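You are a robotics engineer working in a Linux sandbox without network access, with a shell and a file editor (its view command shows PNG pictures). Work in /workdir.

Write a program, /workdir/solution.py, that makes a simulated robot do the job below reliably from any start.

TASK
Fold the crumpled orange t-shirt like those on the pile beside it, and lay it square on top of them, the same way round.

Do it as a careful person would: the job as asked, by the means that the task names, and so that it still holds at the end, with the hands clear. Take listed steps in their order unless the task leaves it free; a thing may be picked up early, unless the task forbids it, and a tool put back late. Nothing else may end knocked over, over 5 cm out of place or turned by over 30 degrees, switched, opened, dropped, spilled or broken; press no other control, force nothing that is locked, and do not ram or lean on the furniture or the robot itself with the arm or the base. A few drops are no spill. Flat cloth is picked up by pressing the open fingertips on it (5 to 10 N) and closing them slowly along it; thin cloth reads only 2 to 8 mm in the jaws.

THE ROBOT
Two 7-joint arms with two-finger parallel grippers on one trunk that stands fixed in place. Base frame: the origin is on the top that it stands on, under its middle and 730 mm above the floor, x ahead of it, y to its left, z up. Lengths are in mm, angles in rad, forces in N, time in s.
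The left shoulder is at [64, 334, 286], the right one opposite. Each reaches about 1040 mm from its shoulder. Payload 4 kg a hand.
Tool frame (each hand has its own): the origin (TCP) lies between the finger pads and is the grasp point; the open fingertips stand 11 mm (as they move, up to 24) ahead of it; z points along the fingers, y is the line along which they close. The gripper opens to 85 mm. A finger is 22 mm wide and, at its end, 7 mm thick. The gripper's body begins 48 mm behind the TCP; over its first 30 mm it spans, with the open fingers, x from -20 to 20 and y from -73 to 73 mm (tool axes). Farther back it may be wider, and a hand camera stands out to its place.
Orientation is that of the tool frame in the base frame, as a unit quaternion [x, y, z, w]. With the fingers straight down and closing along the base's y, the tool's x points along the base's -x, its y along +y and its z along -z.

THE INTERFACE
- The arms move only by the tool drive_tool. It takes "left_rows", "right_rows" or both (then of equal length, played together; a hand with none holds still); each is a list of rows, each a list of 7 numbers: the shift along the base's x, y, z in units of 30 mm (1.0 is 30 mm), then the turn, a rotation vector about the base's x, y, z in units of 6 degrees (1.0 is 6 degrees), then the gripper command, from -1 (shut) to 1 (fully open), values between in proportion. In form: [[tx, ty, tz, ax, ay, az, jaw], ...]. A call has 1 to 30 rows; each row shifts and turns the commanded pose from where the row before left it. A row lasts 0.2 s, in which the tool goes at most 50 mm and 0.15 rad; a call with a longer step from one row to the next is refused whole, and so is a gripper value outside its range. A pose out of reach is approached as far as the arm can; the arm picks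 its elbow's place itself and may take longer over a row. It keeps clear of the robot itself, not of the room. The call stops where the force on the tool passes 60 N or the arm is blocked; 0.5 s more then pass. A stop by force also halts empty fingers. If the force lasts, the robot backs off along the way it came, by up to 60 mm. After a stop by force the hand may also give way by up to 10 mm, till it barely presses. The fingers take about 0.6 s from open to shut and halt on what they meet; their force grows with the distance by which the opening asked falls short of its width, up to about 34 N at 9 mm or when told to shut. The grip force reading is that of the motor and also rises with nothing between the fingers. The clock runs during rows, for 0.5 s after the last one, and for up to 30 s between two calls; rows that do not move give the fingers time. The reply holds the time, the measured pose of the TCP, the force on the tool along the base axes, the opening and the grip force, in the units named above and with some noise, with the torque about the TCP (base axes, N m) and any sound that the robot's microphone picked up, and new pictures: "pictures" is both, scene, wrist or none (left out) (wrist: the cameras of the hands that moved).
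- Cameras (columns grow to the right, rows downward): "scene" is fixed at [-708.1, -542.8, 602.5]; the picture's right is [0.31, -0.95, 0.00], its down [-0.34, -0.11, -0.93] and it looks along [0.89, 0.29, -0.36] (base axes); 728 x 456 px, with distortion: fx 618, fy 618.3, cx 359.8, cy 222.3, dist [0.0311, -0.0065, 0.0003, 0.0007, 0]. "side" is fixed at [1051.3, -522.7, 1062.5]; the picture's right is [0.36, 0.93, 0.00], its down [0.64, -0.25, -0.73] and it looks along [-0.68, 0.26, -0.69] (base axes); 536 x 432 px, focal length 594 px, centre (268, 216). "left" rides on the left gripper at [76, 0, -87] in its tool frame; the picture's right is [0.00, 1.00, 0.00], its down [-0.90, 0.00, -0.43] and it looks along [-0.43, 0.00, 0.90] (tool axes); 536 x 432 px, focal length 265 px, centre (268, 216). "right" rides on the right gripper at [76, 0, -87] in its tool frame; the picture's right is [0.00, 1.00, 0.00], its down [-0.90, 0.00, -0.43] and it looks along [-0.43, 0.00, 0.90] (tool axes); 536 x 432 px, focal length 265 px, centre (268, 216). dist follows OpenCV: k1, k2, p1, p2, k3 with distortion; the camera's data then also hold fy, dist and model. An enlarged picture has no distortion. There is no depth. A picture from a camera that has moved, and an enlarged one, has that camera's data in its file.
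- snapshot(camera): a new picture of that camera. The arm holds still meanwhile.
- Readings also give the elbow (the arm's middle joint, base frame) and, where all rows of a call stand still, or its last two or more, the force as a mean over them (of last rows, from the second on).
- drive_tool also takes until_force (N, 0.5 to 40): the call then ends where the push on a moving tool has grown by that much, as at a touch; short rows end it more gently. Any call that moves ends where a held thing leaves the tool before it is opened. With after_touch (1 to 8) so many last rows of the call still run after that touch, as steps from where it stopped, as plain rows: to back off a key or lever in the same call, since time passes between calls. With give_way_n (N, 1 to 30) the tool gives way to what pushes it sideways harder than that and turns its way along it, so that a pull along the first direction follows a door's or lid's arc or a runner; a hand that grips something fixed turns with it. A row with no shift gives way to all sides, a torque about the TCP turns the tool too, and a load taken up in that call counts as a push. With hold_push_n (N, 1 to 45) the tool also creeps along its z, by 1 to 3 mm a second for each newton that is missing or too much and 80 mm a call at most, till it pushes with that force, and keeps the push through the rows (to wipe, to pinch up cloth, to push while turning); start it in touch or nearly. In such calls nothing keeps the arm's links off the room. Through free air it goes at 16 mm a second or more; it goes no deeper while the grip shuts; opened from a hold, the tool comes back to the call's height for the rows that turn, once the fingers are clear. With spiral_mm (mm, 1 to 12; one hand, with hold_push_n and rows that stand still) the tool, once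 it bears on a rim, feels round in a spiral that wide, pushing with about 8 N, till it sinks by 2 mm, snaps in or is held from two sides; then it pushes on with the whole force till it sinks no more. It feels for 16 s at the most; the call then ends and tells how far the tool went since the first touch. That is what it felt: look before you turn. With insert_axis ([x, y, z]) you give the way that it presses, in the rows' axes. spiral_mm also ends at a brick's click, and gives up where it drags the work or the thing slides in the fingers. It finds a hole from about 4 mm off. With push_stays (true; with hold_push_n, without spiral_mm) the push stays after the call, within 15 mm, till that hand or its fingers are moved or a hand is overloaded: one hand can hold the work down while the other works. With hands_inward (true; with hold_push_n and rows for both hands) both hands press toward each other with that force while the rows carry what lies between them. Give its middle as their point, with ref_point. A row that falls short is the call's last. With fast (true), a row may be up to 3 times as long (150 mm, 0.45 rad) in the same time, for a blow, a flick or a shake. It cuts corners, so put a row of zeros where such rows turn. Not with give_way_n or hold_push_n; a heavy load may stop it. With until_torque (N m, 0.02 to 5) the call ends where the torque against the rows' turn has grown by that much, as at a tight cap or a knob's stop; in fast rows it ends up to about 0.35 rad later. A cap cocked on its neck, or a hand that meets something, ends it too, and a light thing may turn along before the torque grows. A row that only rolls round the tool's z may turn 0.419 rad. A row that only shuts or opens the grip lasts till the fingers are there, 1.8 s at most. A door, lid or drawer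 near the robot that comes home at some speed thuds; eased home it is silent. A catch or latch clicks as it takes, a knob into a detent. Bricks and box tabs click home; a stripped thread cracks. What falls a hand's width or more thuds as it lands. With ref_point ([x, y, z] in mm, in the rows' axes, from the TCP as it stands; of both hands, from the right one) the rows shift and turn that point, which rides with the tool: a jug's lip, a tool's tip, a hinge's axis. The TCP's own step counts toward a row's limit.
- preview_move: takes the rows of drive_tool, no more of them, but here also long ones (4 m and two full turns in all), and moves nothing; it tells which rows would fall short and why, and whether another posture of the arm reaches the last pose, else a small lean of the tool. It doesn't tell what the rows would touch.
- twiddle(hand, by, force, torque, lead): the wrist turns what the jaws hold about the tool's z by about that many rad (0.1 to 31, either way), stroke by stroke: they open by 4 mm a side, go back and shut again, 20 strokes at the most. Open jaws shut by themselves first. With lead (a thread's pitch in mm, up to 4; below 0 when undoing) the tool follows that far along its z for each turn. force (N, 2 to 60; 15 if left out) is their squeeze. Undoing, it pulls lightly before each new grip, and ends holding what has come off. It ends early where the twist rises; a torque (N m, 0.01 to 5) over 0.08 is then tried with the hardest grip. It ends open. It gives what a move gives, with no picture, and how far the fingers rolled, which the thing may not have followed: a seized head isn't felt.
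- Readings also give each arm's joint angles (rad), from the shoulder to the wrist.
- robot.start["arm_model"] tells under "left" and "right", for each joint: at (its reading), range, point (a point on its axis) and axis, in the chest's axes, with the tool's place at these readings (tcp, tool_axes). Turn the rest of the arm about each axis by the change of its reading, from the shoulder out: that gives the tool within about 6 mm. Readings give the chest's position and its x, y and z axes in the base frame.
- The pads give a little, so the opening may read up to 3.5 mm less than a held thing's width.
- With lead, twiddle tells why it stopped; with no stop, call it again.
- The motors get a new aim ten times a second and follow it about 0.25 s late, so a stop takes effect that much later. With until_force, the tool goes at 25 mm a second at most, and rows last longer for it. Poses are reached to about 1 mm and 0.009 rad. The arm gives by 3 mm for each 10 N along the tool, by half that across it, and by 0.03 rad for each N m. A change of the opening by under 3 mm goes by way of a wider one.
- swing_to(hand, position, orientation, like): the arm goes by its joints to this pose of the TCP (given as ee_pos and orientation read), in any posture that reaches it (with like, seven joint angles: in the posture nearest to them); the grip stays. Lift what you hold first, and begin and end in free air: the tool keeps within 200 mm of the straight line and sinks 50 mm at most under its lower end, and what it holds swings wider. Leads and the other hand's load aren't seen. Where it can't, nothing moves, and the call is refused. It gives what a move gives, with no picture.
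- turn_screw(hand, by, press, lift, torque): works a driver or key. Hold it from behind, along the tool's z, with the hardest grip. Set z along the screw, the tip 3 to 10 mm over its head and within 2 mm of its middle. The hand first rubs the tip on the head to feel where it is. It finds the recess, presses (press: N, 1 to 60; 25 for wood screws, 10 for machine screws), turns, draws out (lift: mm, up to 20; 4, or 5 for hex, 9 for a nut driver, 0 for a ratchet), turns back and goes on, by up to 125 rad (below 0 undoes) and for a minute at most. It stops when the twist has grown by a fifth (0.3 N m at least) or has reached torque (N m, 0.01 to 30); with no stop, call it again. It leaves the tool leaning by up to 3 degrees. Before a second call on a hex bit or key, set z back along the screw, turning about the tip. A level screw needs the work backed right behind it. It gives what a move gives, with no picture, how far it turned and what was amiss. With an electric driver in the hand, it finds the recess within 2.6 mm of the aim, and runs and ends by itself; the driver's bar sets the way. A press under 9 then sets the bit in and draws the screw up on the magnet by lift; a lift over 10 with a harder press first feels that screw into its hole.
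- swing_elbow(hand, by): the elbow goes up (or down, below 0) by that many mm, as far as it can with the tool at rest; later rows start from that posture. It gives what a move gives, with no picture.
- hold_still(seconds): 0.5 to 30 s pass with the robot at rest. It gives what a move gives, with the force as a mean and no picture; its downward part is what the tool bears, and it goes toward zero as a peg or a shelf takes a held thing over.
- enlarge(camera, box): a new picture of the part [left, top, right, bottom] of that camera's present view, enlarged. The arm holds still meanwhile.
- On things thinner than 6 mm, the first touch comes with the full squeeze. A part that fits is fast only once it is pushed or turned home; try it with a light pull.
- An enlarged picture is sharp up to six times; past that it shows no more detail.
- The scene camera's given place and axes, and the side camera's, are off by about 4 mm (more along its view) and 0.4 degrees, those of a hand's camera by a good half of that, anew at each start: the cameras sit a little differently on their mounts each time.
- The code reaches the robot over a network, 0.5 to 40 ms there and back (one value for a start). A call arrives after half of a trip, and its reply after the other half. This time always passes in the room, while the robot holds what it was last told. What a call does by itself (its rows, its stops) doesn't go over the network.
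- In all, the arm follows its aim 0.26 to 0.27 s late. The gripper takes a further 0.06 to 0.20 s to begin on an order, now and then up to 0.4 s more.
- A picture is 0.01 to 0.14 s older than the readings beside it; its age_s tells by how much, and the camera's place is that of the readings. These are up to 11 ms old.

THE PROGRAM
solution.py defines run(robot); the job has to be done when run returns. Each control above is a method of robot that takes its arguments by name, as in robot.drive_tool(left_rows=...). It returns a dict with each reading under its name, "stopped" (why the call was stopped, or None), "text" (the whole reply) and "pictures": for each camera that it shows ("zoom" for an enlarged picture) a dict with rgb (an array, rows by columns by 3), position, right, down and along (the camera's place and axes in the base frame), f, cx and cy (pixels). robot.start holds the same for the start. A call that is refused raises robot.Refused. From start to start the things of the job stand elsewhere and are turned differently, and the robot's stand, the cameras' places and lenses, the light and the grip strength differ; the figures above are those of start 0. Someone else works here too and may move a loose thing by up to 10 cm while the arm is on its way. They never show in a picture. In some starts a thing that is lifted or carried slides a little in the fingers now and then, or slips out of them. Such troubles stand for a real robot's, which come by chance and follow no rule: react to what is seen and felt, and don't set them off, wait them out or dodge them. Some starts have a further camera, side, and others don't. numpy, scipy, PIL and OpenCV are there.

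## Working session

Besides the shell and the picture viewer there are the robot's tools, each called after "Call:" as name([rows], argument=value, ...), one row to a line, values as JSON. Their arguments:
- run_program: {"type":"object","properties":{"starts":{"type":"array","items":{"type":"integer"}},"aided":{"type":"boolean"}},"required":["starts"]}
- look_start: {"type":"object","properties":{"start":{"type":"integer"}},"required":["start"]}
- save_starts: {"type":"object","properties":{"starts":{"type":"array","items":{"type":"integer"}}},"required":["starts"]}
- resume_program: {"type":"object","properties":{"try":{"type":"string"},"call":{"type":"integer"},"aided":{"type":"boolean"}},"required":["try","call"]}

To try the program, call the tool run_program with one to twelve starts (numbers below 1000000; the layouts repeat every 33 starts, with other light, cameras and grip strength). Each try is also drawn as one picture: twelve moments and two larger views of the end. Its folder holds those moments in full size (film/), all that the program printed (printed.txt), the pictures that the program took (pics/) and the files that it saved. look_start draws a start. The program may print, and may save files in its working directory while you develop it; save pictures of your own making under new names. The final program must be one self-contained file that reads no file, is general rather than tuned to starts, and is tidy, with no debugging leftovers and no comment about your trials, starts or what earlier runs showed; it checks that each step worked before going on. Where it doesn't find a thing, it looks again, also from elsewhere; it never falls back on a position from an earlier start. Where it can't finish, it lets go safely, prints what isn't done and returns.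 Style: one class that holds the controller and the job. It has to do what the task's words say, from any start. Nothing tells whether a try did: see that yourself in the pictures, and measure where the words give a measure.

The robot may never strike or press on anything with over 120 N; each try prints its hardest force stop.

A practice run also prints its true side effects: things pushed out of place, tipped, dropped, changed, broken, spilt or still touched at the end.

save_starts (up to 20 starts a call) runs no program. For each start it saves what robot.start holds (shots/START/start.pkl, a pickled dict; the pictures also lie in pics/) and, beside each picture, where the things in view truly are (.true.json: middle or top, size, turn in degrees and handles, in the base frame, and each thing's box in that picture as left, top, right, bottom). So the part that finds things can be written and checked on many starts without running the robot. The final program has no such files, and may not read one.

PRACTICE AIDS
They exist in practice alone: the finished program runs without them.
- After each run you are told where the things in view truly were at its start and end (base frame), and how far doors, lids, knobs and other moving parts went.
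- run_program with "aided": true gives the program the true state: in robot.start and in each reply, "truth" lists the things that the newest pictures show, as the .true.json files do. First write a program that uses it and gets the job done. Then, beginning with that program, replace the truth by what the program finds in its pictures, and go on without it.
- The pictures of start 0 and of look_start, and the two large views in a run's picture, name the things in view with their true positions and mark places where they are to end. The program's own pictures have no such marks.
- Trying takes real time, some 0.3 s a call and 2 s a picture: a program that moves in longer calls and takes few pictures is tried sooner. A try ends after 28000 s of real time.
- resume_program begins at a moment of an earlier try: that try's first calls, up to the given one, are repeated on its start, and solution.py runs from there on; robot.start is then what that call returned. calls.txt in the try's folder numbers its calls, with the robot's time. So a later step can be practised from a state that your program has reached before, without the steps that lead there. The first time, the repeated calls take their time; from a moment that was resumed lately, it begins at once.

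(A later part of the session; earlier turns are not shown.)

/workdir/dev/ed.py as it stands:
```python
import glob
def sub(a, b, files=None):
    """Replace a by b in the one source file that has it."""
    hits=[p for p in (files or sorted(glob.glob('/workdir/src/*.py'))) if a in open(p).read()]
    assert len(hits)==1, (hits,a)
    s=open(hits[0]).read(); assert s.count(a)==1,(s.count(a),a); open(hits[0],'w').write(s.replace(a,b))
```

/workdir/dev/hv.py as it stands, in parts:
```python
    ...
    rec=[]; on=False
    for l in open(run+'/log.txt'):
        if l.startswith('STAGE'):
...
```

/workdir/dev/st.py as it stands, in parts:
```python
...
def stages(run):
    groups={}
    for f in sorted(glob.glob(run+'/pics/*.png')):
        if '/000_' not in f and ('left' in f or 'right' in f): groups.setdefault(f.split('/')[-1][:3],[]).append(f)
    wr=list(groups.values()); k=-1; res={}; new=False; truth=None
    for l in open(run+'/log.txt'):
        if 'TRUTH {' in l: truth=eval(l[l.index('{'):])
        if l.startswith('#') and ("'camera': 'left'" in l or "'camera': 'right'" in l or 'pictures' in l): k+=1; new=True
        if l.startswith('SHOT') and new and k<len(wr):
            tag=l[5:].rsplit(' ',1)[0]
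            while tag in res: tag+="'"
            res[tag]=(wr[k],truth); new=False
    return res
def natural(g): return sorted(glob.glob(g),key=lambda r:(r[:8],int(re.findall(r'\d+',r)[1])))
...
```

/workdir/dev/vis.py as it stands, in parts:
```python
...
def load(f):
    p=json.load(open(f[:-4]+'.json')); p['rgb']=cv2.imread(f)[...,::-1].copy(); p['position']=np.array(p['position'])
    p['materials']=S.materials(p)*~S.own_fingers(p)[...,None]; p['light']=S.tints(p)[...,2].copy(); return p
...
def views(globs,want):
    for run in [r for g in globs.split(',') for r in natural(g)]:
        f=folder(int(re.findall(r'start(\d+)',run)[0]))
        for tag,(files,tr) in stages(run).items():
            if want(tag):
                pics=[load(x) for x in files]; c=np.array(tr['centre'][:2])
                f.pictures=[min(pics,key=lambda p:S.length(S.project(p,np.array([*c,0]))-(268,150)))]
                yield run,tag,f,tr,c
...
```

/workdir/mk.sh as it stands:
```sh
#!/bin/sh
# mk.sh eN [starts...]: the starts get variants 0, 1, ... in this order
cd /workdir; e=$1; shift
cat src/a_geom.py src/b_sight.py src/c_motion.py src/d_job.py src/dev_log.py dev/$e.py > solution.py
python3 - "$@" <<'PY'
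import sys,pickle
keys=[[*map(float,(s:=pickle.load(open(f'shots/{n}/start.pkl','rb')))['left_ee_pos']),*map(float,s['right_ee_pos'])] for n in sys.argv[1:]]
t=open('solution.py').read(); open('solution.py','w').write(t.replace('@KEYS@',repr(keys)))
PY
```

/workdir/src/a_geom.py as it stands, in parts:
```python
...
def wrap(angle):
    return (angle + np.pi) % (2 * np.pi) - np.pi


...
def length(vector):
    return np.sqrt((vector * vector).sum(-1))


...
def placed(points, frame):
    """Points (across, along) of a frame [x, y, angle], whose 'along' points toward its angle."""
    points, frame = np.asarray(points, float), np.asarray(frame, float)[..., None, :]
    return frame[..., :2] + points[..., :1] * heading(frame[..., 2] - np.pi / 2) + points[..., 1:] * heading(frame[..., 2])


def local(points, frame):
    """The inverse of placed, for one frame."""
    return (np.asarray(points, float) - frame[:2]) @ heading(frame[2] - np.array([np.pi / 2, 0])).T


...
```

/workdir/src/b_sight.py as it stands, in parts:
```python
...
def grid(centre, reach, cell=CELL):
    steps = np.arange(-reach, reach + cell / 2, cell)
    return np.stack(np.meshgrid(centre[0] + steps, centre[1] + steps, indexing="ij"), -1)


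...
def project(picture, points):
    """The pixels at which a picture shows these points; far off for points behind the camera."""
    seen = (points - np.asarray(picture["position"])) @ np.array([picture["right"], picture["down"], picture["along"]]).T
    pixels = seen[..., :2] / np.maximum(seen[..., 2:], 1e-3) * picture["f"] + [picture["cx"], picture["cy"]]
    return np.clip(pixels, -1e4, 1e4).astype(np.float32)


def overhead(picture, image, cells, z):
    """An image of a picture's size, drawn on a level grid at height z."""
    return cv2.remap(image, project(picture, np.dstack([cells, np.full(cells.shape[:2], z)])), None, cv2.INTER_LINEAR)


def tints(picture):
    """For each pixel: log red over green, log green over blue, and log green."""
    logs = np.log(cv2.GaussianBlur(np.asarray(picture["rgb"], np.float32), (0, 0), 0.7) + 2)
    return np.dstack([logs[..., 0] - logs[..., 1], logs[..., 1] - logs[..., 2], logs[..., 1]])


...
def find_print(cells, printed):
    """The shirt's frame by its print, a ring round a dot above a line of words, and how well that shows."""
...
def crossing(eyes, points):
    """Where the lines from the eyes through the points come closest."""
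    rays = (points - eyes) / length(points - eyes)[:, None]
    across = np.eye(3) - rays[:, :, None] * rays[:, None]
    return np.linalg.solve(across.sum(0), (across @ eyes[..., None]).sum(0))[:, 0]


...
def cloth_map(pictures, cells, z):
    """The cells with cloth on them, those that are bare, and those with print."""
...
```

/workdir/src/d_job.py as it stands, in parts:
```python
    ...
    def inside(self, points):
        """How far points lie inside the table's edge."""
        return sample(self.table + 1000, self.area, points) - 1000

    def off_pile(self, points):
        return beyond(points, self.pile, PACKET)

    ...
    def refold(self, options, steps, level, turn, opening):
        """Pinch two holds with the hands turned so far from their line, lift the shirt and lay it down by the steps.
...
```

```bash
cd /workdir; cat > dev/pt.py <<'E'
import sys,json,re; sys.path.insert(0,'dev')
from vis import *
for run in natural('runs/01[5-7]_*'):
    L=open(run+'/log.txt').read().split('\n'); k=-1; ks=[]
    groups={}
    for f in sorted(glob.glob(run+'/pics/*.png')):
        if '/000_' not in f and ('left' in f or 'right' in f): groups.setdefault(f.split('/')[-1][:3],[]).append(f)
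    wr=list(groups.values()); top=None
    for l in L:
        if l.startswith('#') and 'pictures' in l: k+=1
        if l.startswith('  > find_print'): ks.append(k)
        if l.startswith('  > crossing'): break
    pl=[l for l in L if l.startswith('pile ')]
    if not pl: continue
    top=float(re.search(r'\] ([\d.]+) ',pl[0])[1]); tr=eval(pl[0][pl[0].index('{'):]); c=np.array(tr['centre'][:2])
    ps=[]
    for k in ks[-2:]:
        pics=[load(x) for x in wr[k]]; ps.append(min(pics,key=lambda p:S.length(S.project(p,np.array([*c,60]))-(268,180))))
    cells=S.grid(c,260); out=[]; W=[]
    for p in ps:
        cloth,_,pr=S.cloth_map([p],cells,62.); fr,m=S.find_print(cells,pr); W.append(S.placed([S.WORDS],fr)[0])
    # photo-consistency
    zs=np.arange(40,85,1.); cl=S.grid(c,90,1.5); sc=[]
    for z in zs:
        a,b=[S.overhead(p,S.tints(p)[...,0].copy(),cl,z) for p in ps]; sc.append(np.corrcoef(a.ravel(),b.ravel())[0,1])
    print(run[5:].ljust(12),top,'photo',zs[np.argmax(sc)],round(max(sc),2),'age',[p['age_s'] for p in ps],'dW',(W[1]-W[0]).round(1),'base',(ps[1]['position']-ps[0]['position']).round(), 'err',(np.mean(W,0)-S.placed([S.WORDS],(*c,fr[2]))[0]).round(1))
E
python3 dev/pt.py
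```

```text
015_start0   54.6 photo 51.0 0.92 age [0.029, 0.049] dW [-4.7  1.6] base [-103.  188.   -0.] err [-1.1 -1.9]
015_start1   55.7 photo 51.0 0.99 age [0.03, 0.021] dW [-1.9  1. ] base [-107.   86.    0.] err [ 1.4 -2.6]
015_start2   62.5 photo 56.0 0.99 age [0.05, 0.024] dW [ 1.  -0.3] base [ 43. 128.  -1.] err [-2.  -4.9]
015_start3   57.7 photo 53.0 0.99 age [0.02, 0.035] dW [-0.8  1.7] base [-16. 144.  -3.] err [0.8 2.9]
015_start4   57.2 photo 58.0 0.98 age [0.03, 0.023] dW [-0.9  1.7] base [ 28. 127.  -1.] err [ 1.1 -0.1]
015_start6   60.3 photo 56.0 0.99 age [0.101, 0.09] dW [0.3 0.9] base [ 42. 128.  -0.] err [ 0.4 -2.7]
015_start11  61.8 photo 59.0 0.99 age [0.022, 0.042] dW [-0.5 -2.4] base [ 28. 137.  -1.] err [-1.5 -1.1]
015_start17  54.9 photo 51.0 0.97 age [0.025, 0.038] dW [-0.2  2.8] base [-70. 121.   0.] err [-3.3 -2. ]
015_start19  62.1 photo 58.0 0.98 age [0.038, 0.031] dW [-0.3 -0.3] base [-20. 144.  -0.] err [-3.3 -1.4]
015_start23  53.1 photo 47.0 0.99 age [0.038, 0.021] dW [-3.2  1.4] base [-130.   94.    1.] err [ 4.3 -0.8]
015_start24  68.6 photo 61.0 0.97 age [0.045, 0.04] dW [-1.3 -3.5] base [ 97. 194.  -4.] err [-3.3 -0.9]
015_start27  63.7 photo 60.0 0.89 age [0.026, 0.018] dW [ 2.3 -0.3] base [-97. 193.   1.] err [-1.1 -0.7]
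016_start1   59.1 photo 51.0 0.99 age [0.032, 0.049] dW [-1.2 -0.3] base [-115.   92.   -0.] err [ 1.5 -2.4]
016_start2   56.8 photo 57.0 0.9 age [0.05, 0.021] dW [-2.3  4.3] base [-210.   28.    9.] err [-0.7 -4.1]
016_start4   65.1 photo 55.0 0.94 age [0.019, 0.025] dW [-0.9  0.9] base [ 38. 165.  -2.] err [ 1.7 -0.3]
016_start5   64.7 photo 58.0 0.94 age [0.086, 0.101] dW [-1.1 -3.7] base [ 39. 173.  -0.] err [0.3 0.9]
016_start6   57.5 photo 55.0 0.98 age [0.086, 0.102] dW [-2.6  0.6] base [-210.   24.    9.] err [ 0.3 -3.1]
016_start8   62.8 photo 57.0 0.93 age [0.109, 0.089] dW [ 3.6 -4. ] base [101. 205.  -8.] err [-1.7 -3.1]
016_start9   53.9 photo 50.0 0.88 age [0.03, 0.023] dW [-0.4  3. ] base [ 37. 174.  -4.] err [ 0.2 -0.4]
016_start10  62.9 photo 51.0 0.95 age [0.037, 0.035] dW [0.8 1.7] base [ 39. 169.   1.] err [ 1.  -2.3]
016_start11  60.8 photo 58.0 0.99 age [0.039, 0.019] dW [-0.3 -0.7] base [ 28. 141.  -2.] err [-1.2 -0.4]
016_start12  50.7 photo 47.0 0.9 age [0.044, 0.031] dW [-0.4  3.6] base [ 38. 174.   1.] err [0.6 0.4]
016_start13  62.9 photo 54.0 0.98 age [0.028, 0.029] dW [-1.7  0.2] base [-15. 145.  -2.] err [-2.8 -0.9]
016_start19  61.1 photo 57.0 0.99 age [0.044, 0.027] dW [-0.9 -0.5] base [-19. 142.  -2.] err [-3.  -0.9]
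017_start0   56.0 photo 51.0 0.97 age [0.04, 0.035] dW [-0.9  2.1] base [-97. 106.   1.] err [ 0.8 -1.7]
017_start3   57.6 photo 51.0 0.99 age [0.024, 0.039] dW [-1.3  1.7] base [-16. 147.  -2.] err [0.2 2.4]
017_start14  54.4 photo 51.0 0.98 age [0.092, 0.078] dW [1.1 1.6] base [ 40. 170.   2.] err [ 0.1 -3.6]
017_start15  65.7 photo 58.0 0.98 age [0.026, 0.043] dW [-2.4 -1.4] base [ -3. 146.  -0.] err [0.1 2.6]
017_start16  57.1 photo 52.0 0.99 age [0.137, 0.111] dW [1.1 2.6] base [ 40. 168.   2.] err [ 0.3 -4.8]
017_start17  58.9 photo 53.0 0.97 age [0.056, 0.026] dW [-0.6  1.4] base [-72. 122.   1.] err [-3.9 -2.6]
017_start20  62.2 photo 52.0 0.94 age [0.019, 0.014] dW [1.7 1. ] base [ 39. 174.   0.] err [ 2.  -3.3]
017_start21  47.7 photo 47.0 0.98 age [0.023, 0.049] dW [-8.3  0.2] base [-210.   28.    9.] err [-1.2 -2.4]
017_start23  55.3 photo 47.0 0.95 age [0.019, 0.024] dW [-2.9  1. ] base [-209.  149.    1.] err [4.9 0.7]
017_start25  55.6 photo 53.0 0.98 age [0.033, 0.038] dW [-3.7  1.1] base [-204.   32.    7.] err [ 0.1 -5.7]
017_start27  51.4 photo 48.0 0.98 age [0.045, 0.029] dW [-2.6  2.6] base [-90. 110.  -0.] err [-4.   0.6]
017_start29  54.1 photo 50.0 0.98 age [0.034, 0.029] dW [-1.7  2.1] base [-34. 140.  -1.] err [-3.3 -0.5]
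```

```bash
cd /workdir; python3 - <<'E'
import sys; sys.path.insert(0,'dev')
from ed import sub
sub("""        *words, self.pile_top = crossing(*np.swapaxes(sightings, 0, 1))
""","""        *words, top = crossing(*np.swapaxes(sightings, 0, 1))
        self.pile_top += 0.6 * (top - self.pile_top)
""")
sub("""        inset = 20.0 * bool(level)
""","""        inset, self.lays = 20.0 * bool(level), self.lays + 1
""")
sub("""        self.refold(options, steps, level, 0.0, 44.0)
        self.lays += 1
""","""        self.refold(options, steps, level, 0.0, 44.0)
""")
sub("errors = self.off_pile(points).max() / 30, abs(local(frame[:2], self.pile)[0]) / 20, abs(wrap(frame[2] - self.pile[2])) / 0.11",
    "errors = self.off_pile(points).max() / 34, abs(local(frame[:2], self.pile)[0]) / 30, abs(wrap(frame[2] - self.pile[2])) / 0.17")
E
cat dev/e11.py; cat dev/mock.py; cat dev/pl.py
```

```text
class Dev(DevMixin, ShirtFolder):
    def go(self):
        global STEPS
        STEPS = 7
        try: self.run()
        except KeyboardInterrupt: pass
        except Exception as e: note(_tb.format_exc()); print('ENDED', repr(e)[:150])
        print(getattr(self, 'stages', None))

    def advance(self):
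        if _time.time() - self._t0 > 1900 and self.stage != 'lay_on_pile': raise KeyboardInterrupt
        return super().advance()

    def lay_on_pile(self, *a):
        if 'lay_on_pile' in self.stages: raise KeyboardInterrupt
        DevMixin.lay_on_pile(self, *a)

    def pick_up(self, *a):
        if 'lay_on_pile' in getattr(self, 'stages', []): raise KeyboardInterrupt
        DevMixin.pick_up(self, *a)


def run(robot):
    Dev(robot).go()
"""A cheap stand-in for the robot: perfect arms, a one-layer cloth without self-contact, flat-shaded pictures."""
import os
os.environ['OMP_NUM_THREADS'] = os.environ['OPENBLAS_NUM_THREADS'] = '1'
import numpy as np, cv2, pickle, scipy.sparse as sp
from scipy.spatial import Delaunay
from scipy.spatial.transform import Rotation as Rot
cv2.setNumThreads(1)
HANDS = ('left', 'right')
HALF = [(0, 0), (56, 16), (150, -29), (270, -107), (216, -201), (172, -190), (167, -465), (0, -465)]
KEY = [(-167, -465), (167, -465), (270, -107), (-270, -107), (0, 0)]
# robot place in the table frame and its turn
LAY = {}
for s in (2, 6, 18, 21, 25, 26, 30): LAY[s] = (-303, -248, 0)
for s in (4, 5, 8, 9, 10, 12, 14, 16, 20, 22, 28, 31, 32): LAY[s] = (-403, -247, 0)
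LAY.update({11: (-503, -247, 0), 0: (-303, -298, 45), 17: (-404, -298, 45), 24: (-253, -297, 45), 27: (-353, -298, 45), 19: (-703, -348, 45),
            29: (-603, -347, 45), 3: (-753, -398, 45), 13: (-753, -398, 45), 15: (-753, -298, 45), 1: (-703, -247, -45), 23: (-503, -247, -45), 7: (-203, -148, -90)})
TABLE = np.array([(180, 150), (180, -650), (-885, -650), (-1020, -515), (-1020, 150)], float)


def R2(a): return np.array([[np.cos(a), -np.sin(a)], [np.sin(a), np.cos(a)]])


def mesh(h=24):
    out = np.array(HALF[:-1] + [(-x, y) for x, y in HALF[-2:0:-1]], float)
    pts = []
    for a, b in zip(out, np.roll(out, -1, 0)):
        n = max(1, round(np.linalg.norm(b - a) / h)); pts += [a + (b - a) * i / n for i in range(n)]
    c = out.astype(np.float32)
    for j, y in enumerate(np.arange(-10, -480, -h * .87)):
        for x in np.arange(-288, 290, h) + (j % 2) * h / 2:
            if cv2.pointPolygonTest(c, (float(x), float(y)), True) > h * .55: pts.append((x, y))
    pts = np.array(pts); tri = Delaunay(pts).simplices
    tri = np.array([t for t in tri if cv2.pointPolygonTest(c, tuple(map(float, pts[t].mean(0))), True) > 2])
    return pts, tri


class Cloth:
    def __init__(self, bend=12.):
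        self.uv, self.tri = mesh(); n = self.n = len(self.uv); self.dt = dt = .0125
        ed = {}
        for t in self.tri:
            for i in range(3): ed.setdefault(tuple(sorted((t[i], t[(i + 1) % 3]))), []).append(t[(i + 2) % 3])
        E = np.array(list(ed)); m = len(E)
        self.D = sp.csr_matrix((np.tile([1., -1], m), (np.repeat(np.arange(m), 2), E.ravel())), (m, n)); self.DT = self.D.T.tocsr()
        self.L = np.linalg.norm(self.D @ self.uv, axis=1); B = np.zeros((n, n))
        for (a, b), o in ed.items():
            if len(o) == 2:
                ids = [a, b, *o]; w = np.linalg.svd(np.vstack([self.uv[ids].T, np.ones(4)]))[2][-1]; B[np.ix_(ids, ids)] += np.outer(w, w)
        self.k = 60.; self.A = np.eye(n) + self.k * (self.DT @ self.D).toarray() + bend * dt * dt * 200 * B
        self.pins = {}; self.inv = {}; self.key = [int(np.argmin(np.linalg.norm(self.uv - k, axis=1))) for k in KEY]
        self.x = np.column_stack([self.uv, np.full(n, 2.)]); self.v = np.zeros((n, 3)); self.air = np.zeros(n); self.t = 0; self.calm = 0

    def step(self, targets, ground):
        dt = self.dt; ids = np.concatenate([p[0] for p in self.pins.values()] + [np.zeros(0, int)]); key = tuple(ids)
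        if key not in self.inv:
            A = self.A.copy(); A[ids, ids] += 3000; self.inv = {key: np.linalg.inv(A).astype(np.float32)}
        y = self.x + dt * self.v * .985; y[:, 2] -= 9810 * dt * dt; base = y.copy()
        for h, (i, off) in self.pins.items(): base[i] += 3000 * (targets[h][0] + off @ targets[h][1].T)
        g = ground(self.x); lam = getattr(self, 'lam', np.zeros((self.n, 3))); x = self.x + dt * self.v
        for it in range(8):
            d = self.D @ x; d *= (self.k * self.L / np.sqrt((d * d).sum(1) + 1e-9))[:, None]
            x = self.x + self.inv[key] @ (base + lam + self.DT @ d - self.Ax).astype(np.float32) if it else None
            if x is None:
                self.Ax = self.A @ self.x; self.Ax[ids] += 3000 * self.x[ids]
                x = self.x + self.inv[key] @ (base + lam + self.DT @ d - self.Ax).astype(np.float32)
            lam[:, 2] = np.maximum(0, lam[:, 2] + 1.5 * (g - x[:, 2])); lam[:, :2] -= 1.5 * (x - self.x)[:, :2]
            lam[:, :2] *= np.minimum(1, .6 * lam[:, 2] / np.sqrt((lam[:, :2] ** 2).sum(1) + 1e-12))[:, None]
        x[:, 2] = np.maximum(x[:, 2], np.minimum(g, self.x[:, 2] + 6) - 1)
        self.lam = lam; self.v = (x - self.x) / dt; self.x = x; self.t += dt; self.air[x[:, 2] > g + 18] = self.t


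class Refused(Exception): pass


class Robot:
    Refused = Refused

    def __init__(self, start, S=None, render=None, seed=0):
        self.S, self.render, self.rng = S, render, np.random.default_rng(seed + start)
        s0 = pickle.load(open(f'/workdir/shots/{start % 33}/start.pkl', 'rb')); x, y, a = LAY[start % 33]; a = np.radians(a)
        self.to_base = lambda p: (np.asarray(p, float) - (x, y)) @ R2(a)
        self.table, self.pile, self.pile_yaw = self.to_base(TABLE), self.to_base((0, 0)), -a
        self.p = {h: np.array(s0[h + '_ee_pos'], float) for h in HANDS}; self.r = {h: Rot.from_quat(s0[h + '_orientation']) for h in HANDS}
        self.w = {h: 85. for h in HANDS}; self.t = 0; self.awake_t = 0; self.awake = False; self.worst = []; self.frames = []; self.ncall = 0; self.hook = None
        self.c = c = Cloth()
        import json, glob
        tr = [t for f in glob.glob(f'/workdir/shots/{start % 33}/pics/*.true.json') for t in (lambda j: j if isinstance(j, list) else j.get('things', j.get('truth')))(json.load(open(f))) if 'crew' in t['name']][0]
        cen, tip = np.array(tr['centre'][:2]), np.array(tr['own_corners'][3][:2]); u = (tip - cen) / np.linalg.norm(tip - cen)
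        # a heap: zigzag pleats both ways, with one sleeve sticking out
        d = c.uv - KEY[3]; e1 = np.array([.8, -.6]); s, n = d @ e1, d @ np.array([.6, .8])
        zig = lambda v, w: w / 2 - np.abs((v + w / 2) % (2 * w) - w)
        al = np.where(s < 150, 150 - s, zig(s - 150, 130)); ac = zig(n, 130)
        c.x = np.column_stack([cen + al[:, None] * u + ac[:, None] * np.array([-u[1], u[0]]), 3 + s * .06 + np.abs(n) * .05 * (s > 80)])
        self.start = self.reply(None, HANDS); self.start['pictures'] = self.pictures(HANDS) if render else {}

    def ground(self, x):
        q = (x[:, :2] - self.pile) @ R2(self.pile_yaw); g = np.where((np.abs(q[:, 0]) < 122) & (np.abs(q[:, 1]) < 107), 64., 2.)
        return g

    def off_table(self):
        t = self.table.astype(np.float32); return max(-cv2.pointPolygonTest(t, tuple(map(float, p[:2])), True) for p in self.c.x[::3] if p[2] < 30) if (self.c.x[::3, 2] < 30).any() else -99

    def pictures(self, cams): return {h: self.render(self, h) for h in cams} if self.render else {}

    def reply(self, pictures, moved):
        c = self.c; r = {'stopped': None, 'text': '', 't': round(self.t, 1), 'pictures': self.pictures(moved) if pictures in ('wrist', 'both') else {}}
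        for h in HANDS:
            held = h in c.pins
            r.update({h + '_ee_pos': self.p[h].round(1).tolist(), h + '_orientation': self.r[h].as_quat().tolist(), h + '_width': max(self.w[h], 3. if held else .1),
                      h + '_grasp_force': 35. * (self.w[h] < 3), h + '_wrist_force': [0, 0, 0], h + '_joint angles': [0] * 7, h + '_elbow': self.elbow(h)})
        box = cv2.boxPoints(cv2.minAreaRect(c.x[:, :2].astype(np.float32)))
        r['truth'] = [{'name': 'crew', 'centre': c.x.mean(0).round().tolist(), 'own_corners': c.x[c.key[:4]].round().tolist(), 'neck': c.x[c.key[4]].round().tolist(),
                       'corners': np.column_stack([box, 0 * box[:, 0]]).round().tolist(), 'lies_open': .9, 'top_z': c.x[:, 2].max().round()},
                      {'name': 'folded', 'centre': [*self.pile, 52], 'yaw': 90 + np.degrees(self.pile_yaw)}]
        return r

    def elbow(self, h):
        S = self.S; f = S.ShirtFolder.__new__(S.ShirtFolder); f.reply = {h + '_ee_pos': self.p[h], h + '_orientation': self.r[h].as_quat()}
        return S.arm_shape(h, f.measured(h))[0][1].tolist()

    def check(self):
        S = self.S
        if S is None: return
        poses = {}
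        for h in HANDS:
            f = S.ShirtFolder.__new__(S.ShirtFolder); f.reply = {h + '_ee_pos': self.p[h], h + '_orientation': self.r[h].as_quat()}; poses[h] = f.measured(h)
        m = S.margins(poses)
        if m.min() < -3: self.worst.append((self.ncall, round(self.t, 1), int(m.argmin()), round(m.min())))

    def advance(self, goals, dur):
        c = self.c; n = max(1, round(dur / c.dt)); start = {h: (self.p[h].copy(), self.r[h]) for h in HANDS}
        if c.pins: c.calm = 0
        if self.awake and c.calm < 80:
            rv = {h: (goals[h][1] * start[h][1].inv()).as_rotvec() for h in goals}
            for i in range(1, n + 1):
                tg = {h: (start[h][0] + (goals[h][0] - start[h][0]) * i / n, (Rot.from_rotvec(rv[h] * i / n) * start[h][1]).as_matrix()) if h in goals else (start[h][0], start[h][1].as_matrix()) for h in c.pins}
                c.step(tg, self.ground); c.calm += 1
        for h in goals: self.p[h], self.r[h] = goals[h]
        self.t += dur; self.awake_t += dur * self.awake; self.check()

    def jaw(self, h, w):
        c = self.c
        if w < 3 <= self.w[h]:
            M = self.r[h].as_matrix(); loc = (c.x - self.p[h]) @ M; self.w[h] = 36
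            i = np.where((np.abs(loc[:, 0]) < 17) & (np.abs(loc[:, 1]) < self.w[h] / 2 + 2) & (loc[:, 2] < 42) & (loc[:, 2] > -10))[0]
            if len(i) and (not self.awake or any(self.p[k][2] > 150 for k in c.pins)):
                corner = min(c.key[:4], key=lambda k: np.linalg.norm(c.x[k] - self.p[h]) - .3 * max([np.linalg.norm(c.uv[k] - c.uv[v[0][0]]) for v in c.pins.values()] + [0]))
                if np.linalg.norm(c.x[corner] - self.p[h]) < 90: i = np.where(np.linalg.norm(c.uv - c.uv[corner], axis=1) < 36)[0]; loc[i] = np.clip(loc[i] - loc[i].mean(0), -15, 15) + (0, 0, 18)
            if len(i):
                off = loc[i].copy(); off[:, 2] = np.minimum(off[:, 2], 21) - .3 * (self.w[h] / 2 - np.abs(off[:, 1])); off[:, 1] *= .8
                c.pins[h] = (i, off); self.awake = True
        if w > 8 and h in c.pins: del c.pins[h]
        self.w[h] = w

    def drive_tool(self, left_rows=None, right_rows=None, pictures=None, fast=False, hold_push_n=None, until_force=None):
        rows = {h: np.array(r, float) for h, r in (('left', left_rows), ('right', right_rows)) if r is not None}; self.ncall += 1
        n = {len(r) for r in rows.values()}; assert len(n) == 1 and 1 <= min(n) <= 30, n
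        assert not (fast and hold_push_n)
        for r in rows.values():
            assert np.isfinite(r).all() and np.abs(r[:, 6]).max() <= 1
            assert np.linalg.norm(r[:, :3], axis=1).max() * 30 <= 50 * (3 if fast else 1) and np.radians(np.linalg.norm(r[:, 3:6], axis=1).max() * 6) <= .15 * (3 if fast else 1), r
        if hold_push_n:
            for h in rows:
                z = self.r[h].apply([0, 0, 1]); gap = self.p[h][2] - 24 * -z[2] - self.ground(self.p[h][None])[0] + 2
                self.advance({h: (self.p[h] + z * gap / -z[2], self.r[h])}, max(.1, gap / 20))
        for i in range(min(n)):
            goals = {h: (self.p[h] + 30 * r[i, :3], Rot.from_rotvec(r[i, 3:6] * 6, degrees=True) * self.r[h]) for h, r in rows.items()}
            dw = max(abs((r[i, 6] + 1) * 42.5 - self.w[h]) for h, r in rows.items()); still = all(np.abs(r[i, :6]).max() < 1e-6 for r in rows.values())
            for h, r in rows.items():
                self.jaw(h, (r[i, 6] + 1) * 42.5)
                if goals[h][0][2] < 12: self.worst.append((self.ncall, 'table', h, goals[h][0].round()))
            self.advance(goals, .7 if still and dw > 2 else .2)
            if self.hook: self.hook(self)
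        self.advance({}, .5); self.frames.append((self.ncall, self.t, self.c.x.copy(), self.c.air.copy(), {h: self.p[h].copy() for h in HANDS}))
        return self.reply(pictures, list(rows))

    def swing_to(self, hand, position, orientation, like=None):
        S = self.S; f = S.ShirtFolder.__new__(S.ShirtFolder); ends = []; self.ncall += 1
        for p, q in ((self.p[hand], self.r[hand].as_quat()), (position, orientation)):
            f.reply = {hand + '_ee_pos': p, hand + '_orientation': q}; ends.append(f.measured(hand))
        ends = np.array(ends); base = S.SHOULDER[hand][:2]; az = S.azimuth(hand, ends); rad = S.length(ends[:, :2] - base)
        dur = 1 + max(abs(az[1] - az[0]), abs(np.diff(ends[:, 3] - az)[0])) / .4; n = round(dur / .2)
        for s in (1 - np.cos(np.pi * np.arange(1, n + 1) / n)) / 2:
            pose = S.blend(*ends, s); a = S.blend(*az, s); pose[:2] = base + S.blend(*rad, s) * S.heading(a)
            pose[4:] = S.blend(R2(a - az[0]) @ ends[0, 4:], R2(a - az[1]) @ ends[1, 4:], s)
            self.advance({hand: (pose[:3], S.rotation(pose))}, .2)
        return self.reply(None, [])

    def snapshot(self, camera):
        self.t += .05; r = self.reply(None, [])
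        if camera in HANDS: r['pictures'] = self.pictures([camera])
        return r

    def enlarge(self, camera, box):
        self.t += .05; r = self.reply(None, [])
        if self.render: r['pictures'] = {'zoom': self.render(self, camera, box)}
        return r

    def swing_elbow(self, hand, by):
        self.advance({}, 2.5); return self.reply(None, [])

    def hold_still(self, seconds):
        self.advance({}, seconds); return self.reply(None, [])

    def film(self, path, pick=None, cols=8, scale=5.):
        tiles = []
        for k, t, x, air, p in (self.frames if pick is None else [self.frames[i] for i in pick]):
            px = lambda q: (np.stack([800 - q[..., 1], 1000 - q[..., 0]], -1) / scale).astype(np.int32)
            im = np.full((int(1800 / scale), int(1600 / scale), 3), 60, np.uint8); cv2.fillPoly(im, [px(self.table)], (120, 165, 200))
            cv2.fillPoly(im, [px(self.pile + np.array([(122, 107), (122, -107), (-122, -107), (-122, 107)]) @ R2(self.pile_yaw).T)], (30, 60, 150))
            T = self.c.tri; nz = np.cross(x[T[:, 1]] - x[T[:, 0]], x[T[:, 2]] - x[T[:, 0]])[:, 2]
            for i in np.lexsort((x[T, 2].mean(1), air[T].mean(1))):
                col = (45, 100, 220) if nz[i] > 0 else (160, 90, 60)
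                if self.c.uv[T[i], 1].mean() > -40 and abs(self.c.uv[T[i], 0].mean()) < 70: col = (0, 255, 255)
                cv2.fillConvexPoly(im, px(x[T[i]]), col)
            for c in ((60, 330), (60, -330), (0, 0)): cv2.circle(im, tuple(map(int, px(np.array(c, float)))), int(46 / scale), (230, 230, 230), -1)
            for h, c in zip(HANDS, ((60, 330), (60, -330))):
                cv2.line(im, tuple(map(int, px(np.array(c, float)))), tuple(map(int, px(p[h]))), (255, 255, 255), 1); cv2.putText(im, '%d' % p[h][2], tuple(map(int, px(p[h]))), 0, .35, (0, 255, 0))
            cv2.putText(im, f'#{k} {t:.0f}s', (3, 14), 0, .45, (255, 255, 255)); tiles.append(im)
        while len(tiles) % cols: tiles.append(0 * tiles[0])
        cv2.imwrite(path, np.vstack([np.hstack(tiles[i:i + cols]) for i in range(0, len(tiles), cols)]))
"""Planning alone, on the true table; draws the plans."""
import sys,os,time,importlib.util,io
sys.path.insert(0,'/workdir/dev')
import mock, numpy as np, cv2
spec=importlib.util.spec_from_file_location('S','/workdir/solution.py'); S=importlib.util.module_from_spec(spec); spec.loader.exec_module(S)
np.set_printoptions(precision=2,suppress=True,linewidth=200)
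def folder(s):
    x,y,a=mock.LAY[s]; a=np.radians(a); tb=lambda p:(np.asarray(p,float)-(x,y))@mock.R2(a)
    f=S.ShirtFolder.__new__(S.ShirtFolder); f.area=S.grid((300,0),900,5.); T=tb(mock.TABLE)
    m=np.zeros(f.area.shape[:2],np.uint8); cv2.fillPoly(m,[((T-f.area[0,0])/5).round().astype(np.int32)[:,::-1]],1); f.table=S.depth_inside(m>0,5.)
    f.pile=np.array([*tb((0,0)),S.wrap(np.pi-a)]); f.pile_top=62.; f.openings={}; f.halvings={}; f.T=T; return f
def poses(frame,moment):
    P={}
    for h,(u,v,z,t,_) in moment.items():
        xy=S.placed([(u,v)],frame)[0]; yaw=S.facing(h,xy,frame[2]+t,2.6); P[h]=S.posed(h,xy,z,yaw) if z else S.pinch_pose(h,xy,yaw)
    return P
if __name__=='__main__':
  tiles=[]
  for s in map(int,sys.argv[1:]):
    f=folder(s); calls=[]; base=S.ShirtFolder.site
    def site(self,cloth,over,stages,near):
        r=base(self,cloth,over,stages,near); calls.append((r,cloth,stages,near)); return r
    f.site=site.__get__(f); t=time.time(); f.plan(); t=time.time()-t
    px=lambda q:(np.stack([750-q[...,1],900-q[...,0]],-1)/3.4).astype(np.int32)
    im=np.full((310,440,3),60,np.uint8); cv2.fillPoly(im,[px(f.T)],(120,165,200))
    cv2.fillPoly(im,[px(S.placed(S.PACKET*np.array([(1,1),(1,-1),(-1,-1),(-1,1)]),f.pile))],(30,60,150))
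    for c in ((60,330),(60,-330),(0,0)): cv2.circle(im,tuple(map(int,px(np.array(c,float)))),14,(230,230,230),-1)
    op=min(f.openings.values(),key=lambda v:v[0]); near=[c for c in calls if c[0][1] is op[2]][0][3]; hv=[v for v in f.halvings.values() if (v[1][:2]==near[:2]).all()][0]
    print(s,'t %.1f'%t,'halvings',[round(v[0]) for v in f.halvings.values()],'openings',{k:round(v[0]) for k,v in f.openings.items()})
    for name,frame,col in (('trail',op[1],(0,200,200)),('diag',op[2],(255,0,0)),('half',hv[1],(0,130,0))):
        (cost,_),cloth,stages,_=[c for c in calls if c[0][1] is frame][0]
        poly={'diag':np.vstack([(172,-200),(172,-92),(216,-103),(270,-9),S.SHOULDERS,(-270,-9)])*(1,1),'half':S.HALVED,'trail':np.array([(0,0),(0,370.)])}[name]
        cv2.polylines(im,[px(S.placed(poly,frame))],name=='half',col,2); out=[]
        for m in stages:
            P=poses(frame,m); sl=f.slack(P); out.append('%d(m%d@%d l%.1f)'%(f.strain(frame[None],m)[0],sl.min(),sl.argmin(),max(S.length(p[4:]) for p in P.values())))
            for h,p in P.items(): cv2.putText(im,h[0].upper() if p[2]<30 else h[0],tuple(map(int,px(p)+(-4,4))),0,.42,tuple(c*.7 for c in col),1)
        print('    ',name,round(cost),frame.round(1),*out)
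    cv2.putText(im,str(s),(4,18),0,.6,(0,255,0),2); tiles.append(im)
  while len(tiles)%4: tiles.append(0*tiles[0])
  cv2.imwrite('/workdir/dev/o.png',np.vstack([np.hstack(tiles[i:i+4]) for i in range(0,len(tiles),4)]))
```

```bash
cd /workdir; ./mk.sh e11; time python3 dev/ri.py 0 24 27 17 7 11 1 23 2>&1 | cut -c1-400
```

```text
['pick_up', 'spread', 'halve', 'lay_on_pile']
start 0: t=101 awake=73 calls=37 wall=11 {(34, 38): -34, (34, 39): -34, (36, 28): -11} [(6, (33, 51), 0.61, 77), (26, (64, 76), 0.2, 134), (-34, (28, 38), 1.36, 369)]
['pick_up', 'spread', 'halve', 'lay_on_pile']
start 24: t=101 awake=73 calls=36 wall=11 {(18, 35): -28, (19, 35): -28, (33, 39): -38} [(-28, (34, 17), 0.73, 38), (28, (54, 52), 0.14, 149), (-36, (28, 39), 1.4, 373)]
['pick_up', 'spread', 'halve', 'lay_on_pile']
start 27: t=103 awake=75 calls=38 wall=10 {} [(0, (34, 35), 0.57, 101), (7, (50, 35), 0.71, 73), (10, (0, 13), 0.6, 128)]
['pick_up', 'spread', 'halve', 'lay_on_pile']
start 17: t=101 awake=73 calls=37 wall=11 {(30, 46): -3, (31, 46): -3, (32, 46): -3} [(21, (34, 35), 0.61, 96), (20, (54, 63), 0.32, 135), (-3, (0, 46), 0.74, 256)]
Going on from a new look: there is no free way for the arms
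Going on from a new look: there is no free way for the arms
Going on from a new look: there is no free way for the arms
Going on from a new look: there is no free way for the arms
Going on from a new look: there is no free way for the arms
Going on from a new look: there is no free way for the arms
Going on from a new look: there is no free way for the arms
Not done: the shirt does not lie folded and square on the pile.
None
start 7: t=173 awake=0 calls=65 wall=9 {} []
['pick_up', 'spread', 'halve', 'lay_on_pile']
start 11: t=93 awake=66 calls=35 wall=10 {} [(12, (24, 23), 0.5, 144), (38, (24, 19), 0.08, 190), (29, (16, 43), 0.7, 300)]
['pick_up', 'spread', 'halve', 'lay_on_pile']
start 1: t=96 awake=70 calls=35 wall=10 {} [(26, (34, 23), 0.31, 259), (10, (44, 16), 0.34, 297), (-3, (34, 0), 1.58, 243)]
['pick_up', 'spread', 'halve', 'lay_on_pile']
start 23: t=96 awake=69 calls=35 wall=10 {} [(27, (34, 23), 0.29, 225), (10, (44, 16), 0.35, 291), (20, (35, 71), 1.16, 221)]
real	1m22.197s
user	1m20.863s
sys	0m1.133s
```

View /workdir/dev/o.png

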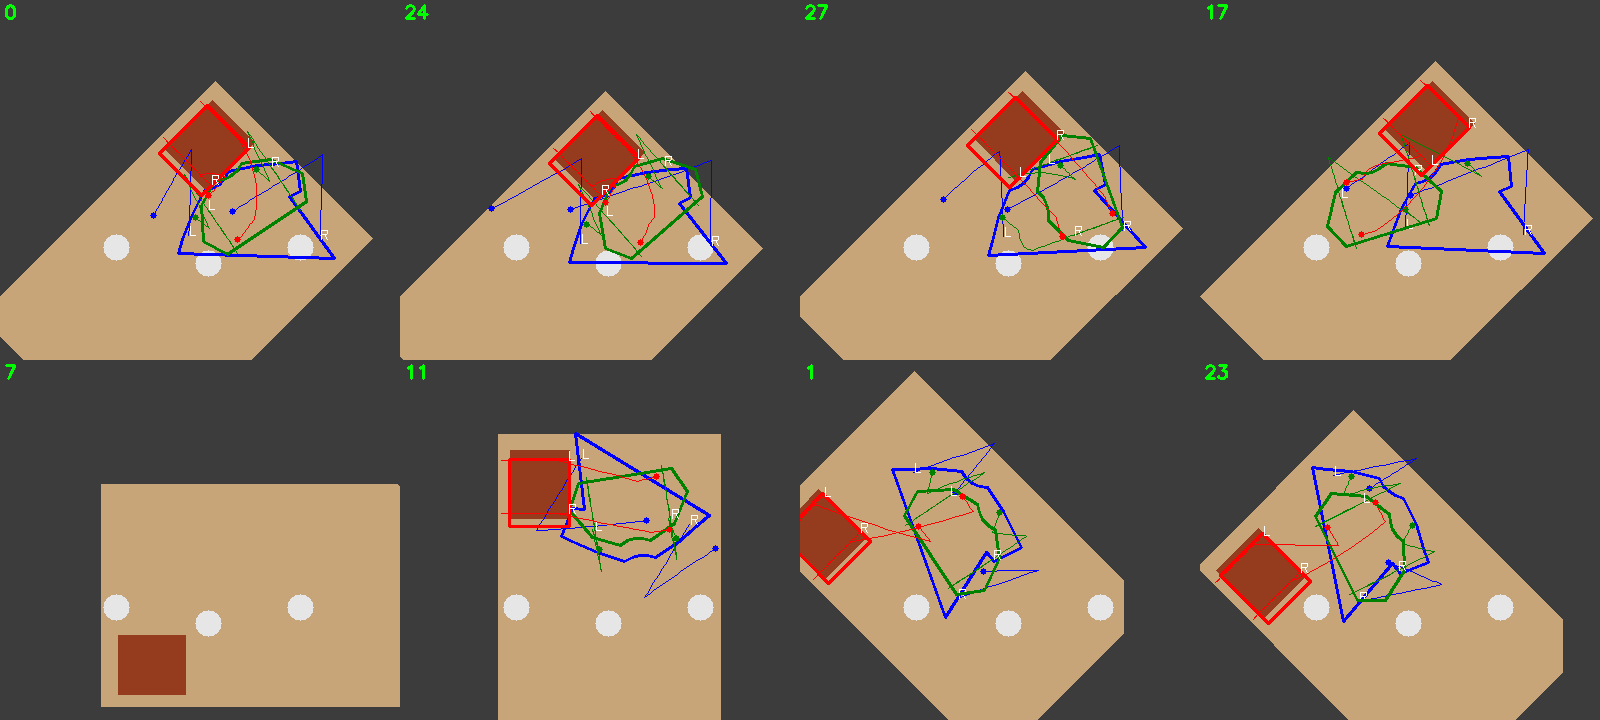

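```bash
cd /workdir; mkdir -p old/src018pre; cp src/*.py old/src018pre/; python3 - <<'E'
import sys; sys.path.insert(0,'dev')
from ed import sub
sub("""            inside = self.inside(xy) - radii
            found += [np.minimum(np.maximum(inside + 40, above - 220), np.maximum(inside + 130, above - 430)),
                      np.maximum(self.off_pile(xy) - radii, 3 * (above - self.pile_top - 8))]
""","""            inside, off = self.inside(xy) - radii, self.off_pile(xy) - radii
            beside = np.minimum(np.maximum(inside + 40, above - 220), np.maximum(inside + 130, above - 430))
            found += [np.maximum(beside, np.minimum(230 - off, above)), np.maximum(off, 3 * (above - self.pile_top - 8))]
""")
sub('''"""The arms' margins, also to the pile and to whatever may stand beside the table."""''','''"""The arms' margins, also to the pile and to whatever may stand beside the table, away from the pile."""''')
E
./mk.sh e11; python3 dev/pl.py 0 24 27 17 2 4 1 23; cp dev/o.png dev/o1.png;  python3 dev/ri.py 0 24 27 17 2 4 1 23 2>&1 | cut -c1-400
```

```text
0 t 2.3 halvings [34975, 21471] openings {'right': 29196, 'left': 30203}
     trail 971 [ 358.  -181.    -2.3] 115(m43@19 l0.3) 0(m79@31 l0.0) 237(m52@2 l0.4)
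     diag 6754 [287.   61.    2.4] 1629(m7@32 l0.0) 0(m42@35 l0.0) 444(m26@53 l0.1)
     half 21002 [ 236.  -138.     0.6] 12155(m-4@40 l0.3) 419(m21@77 l0.0) 3485(m38@32 l0.2) 0(m62@2 l0.0)
24 t 2.2 halvings [69711, 38623] openings {'right': 54514, 'left': 54028}
     trail 2021 [ 326.  -231.     2.3] 304(m31@1 l0.2) 120(m29@30 l0.0) 877(m42@0 l0.8)
     diag 13384 [256. 138.   2.] 1285(m21@61 l0.3) 2313(m16@33 l0.1) 1142(m25@19 l0.7)
     half 29522 [ 232.  -138.     0.6] 18565(m-9@40 l0.3) 865(m20@76 l0.0) 5571(m23@52 l0.2) 0(m62@2 l0.0)
27 t 2.4 halvings [7638, 9288] openings {'right': 11285, 'left': 12508}
     trail 771 [ 396.  -219.    -2.3] 50(m43@19 l0.2) 0(m79@31 l0.0) 232(m52@2 l0.4)
     diag 2876 [298.   26.    2.5] 102(m29@62 l0.0) 18(m47@0 l0.1) 116(m29@54 l0.0)
     half 7543 [ 255.  -243.     1.9] 3280(m12@19 l0.5) 2794(m6@61 l0.6) 250(m42@0 l0.4) 229(m45@19 l0.0)
17 t 2.5 halvings [3948, 5267] openings {'right': 6464, 'left': 6701}
     trail 739 [ 400.  -223.    -2.3] 42(m40@0 l0.2) 0(m79@31 l0.0) 231(m52@2 l0.4)
     diag 1778 [294.   18.    2.4] 9(m36@32 l0.0) 26(m46@0 l0.1) 132(m29@54 l0.0)
     half 3765 [287.  111.    2.2] 961(m17@43 l0.1) 950(m12@32 l0.0) 0(m89@19 l0.0) 632(m42@1 l0.1)
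2 t 2.3 halvings [2862, 3782] openings {'right': 4418, 'left': 9772}
     trail 611 [396.  -18.   -1.8] 0(m48@19 l0.0) 0(m106@23 l0.0) 317(m41@0 l0.5)
     diag 946 [329.  -95.   -2.7] 15(m36@16 l0.0) 2(m38@70 l0.0) 235(m32@19 l0.3)
     half 1025 [ 302.  -103.     2.8] 0(m59@70 l0.0) 199(m31@60 l0.3) 59(m34@54 l0.0) 228(m28@19 l0.1)
4 t 2.4 halvings [1164, 2225] openings {'right': 2127, 'left': 3921}
     trail 629 [427. -49.  -2.] 3(m44@19 l0.0) 0(m175@30 l0.0) 325(m41@0 l0.5)
     diag 333 [341.  -99.   -2.9] 5(m51@19 l0.0) 1(m38@70 l0.0) 99(m41@19 l0.3)
     half 734 [349.  -87.   -2.7] 17(m35@43 l0.0) 0(m63@16 l0.0) 100(m30@70 l0.0) 41(m34@19 l0.1)
1 t 2.4 halvings [32163, 33046] openings {'right': 33539, 'left': 33766}
     trail 1355 [454.   84.   -2.2] 7(m44@19 l0.1) 0(m136@23 l0.0) 668(m41@0 l0.7)
     diag 21 [395.  236.   -3.1] 0(m54@1 l0.0) 0(m39@54 l0.0) 1(m45@18 l0.0)
     half 907 [423.  298.   -3.1] 0(m53@40 l0.0) 1(m38@61 l0.0) 40(m41@18 l0.2) 19(m39@1 l0.1)
23 t 2.3 halvings [41167, 41651] openings {'right': 42328, 'left': 42264}
     trail 517 [119.   72.    0.1] 0(m58@14 l0.0) 0(m47@14 l0.0) 272(m35@1 l0.4)
     diag 96 [321.  141.   -0.7] 0(m116@14 l0.0) 0(m39@14 l0.0) 40(m41@18 l0.2)
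     half 1316 [294.  143.   -1.1] 0(m58@19 l0.0) 0(m39@14 l0.0) 8(m37@40 l0.0) 26(m41@18 l0.1)
Not done: the shirt does not lie folded and square on the pile.
['pick_up', 'spread', 'pick_up', 'spread', 'pick_up', 'spread', 'pick_up', 'put_down']
start 0: t=146 awake=118 calls=50 wall=16 {} [(8, (0, 23), 0.58, 73), (8, (0, 23), 0.57, 75), (7, (0, 23), 0.56, 75)]
['pick_up', 'spread', 'halve', 'lay_on_pile']
start 24: t=100 awake=73 calls=36 wall=13 {(32, 40): -43, (32, 39): -19} [(8, (24, 23), 0.87, 69), (23, (64, 76), 0.3, 134), (-48, (19, 40), 0.75, 339)]
['pick_up', 'spread', 'halve', 'lay_on_pile']
start 27: t=97 awake=70 calls=35 wall=12 {} [(8, (0, 23), 0.55, 77), (10, (64, 61), 0.68, 76), (19, (0, 19), 0.6, 132)]
['pick_up', 'spread', 'halve', 'lay_on_pile']
start 17: t=99 awake=70 calls=35 wall=11 {} [(8, (0, 23), 0.52, 78), (25, (64, 32), 0.16, 215), (21, (0, 43), 0.6, 225)]
['pick_up', 'spread', 'halve', 'lay_on_pile']
start 2: t=96 awake=66 calls=35 wall=11 {(1, 23): -16, (2, 23): -15} [(22, (24, 23), 0.42, 128), (29, (24, 19), 0.27, 150), (25, (29, 43), 0.75, 140)]
['pick_up', 'spread', 'halve', 'lay_on_pile']
start 4: t=94 awake=66 calls=35 wall=11 {(1, 23): -24, (2, 23): -23} [(14, (24, 23), 0.49, 130), (24, (45, 70), 0.07, 180), (29, (30, 40), 0.65, 280)]
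['pick_up', 'spread', 'halve', 'lay_on_pile']
start 1: t=96 awake=70 calls=35 wall=11 {} [(26, (34, 23), 0.31, 259), (10, (44, 16), 0.34, 297), (-3, (34, 0), 1.58, 243)]
['pick_up', 'spread', 'halve', 'lay_on_pile']
start 23: t=97 awake=70 calls=35 wall=11 {} [(28, (34, 23), 0.16, 289), (10, (44, 16), 0.35, 291), (24, (39, 12), 1.16, 221)]
```

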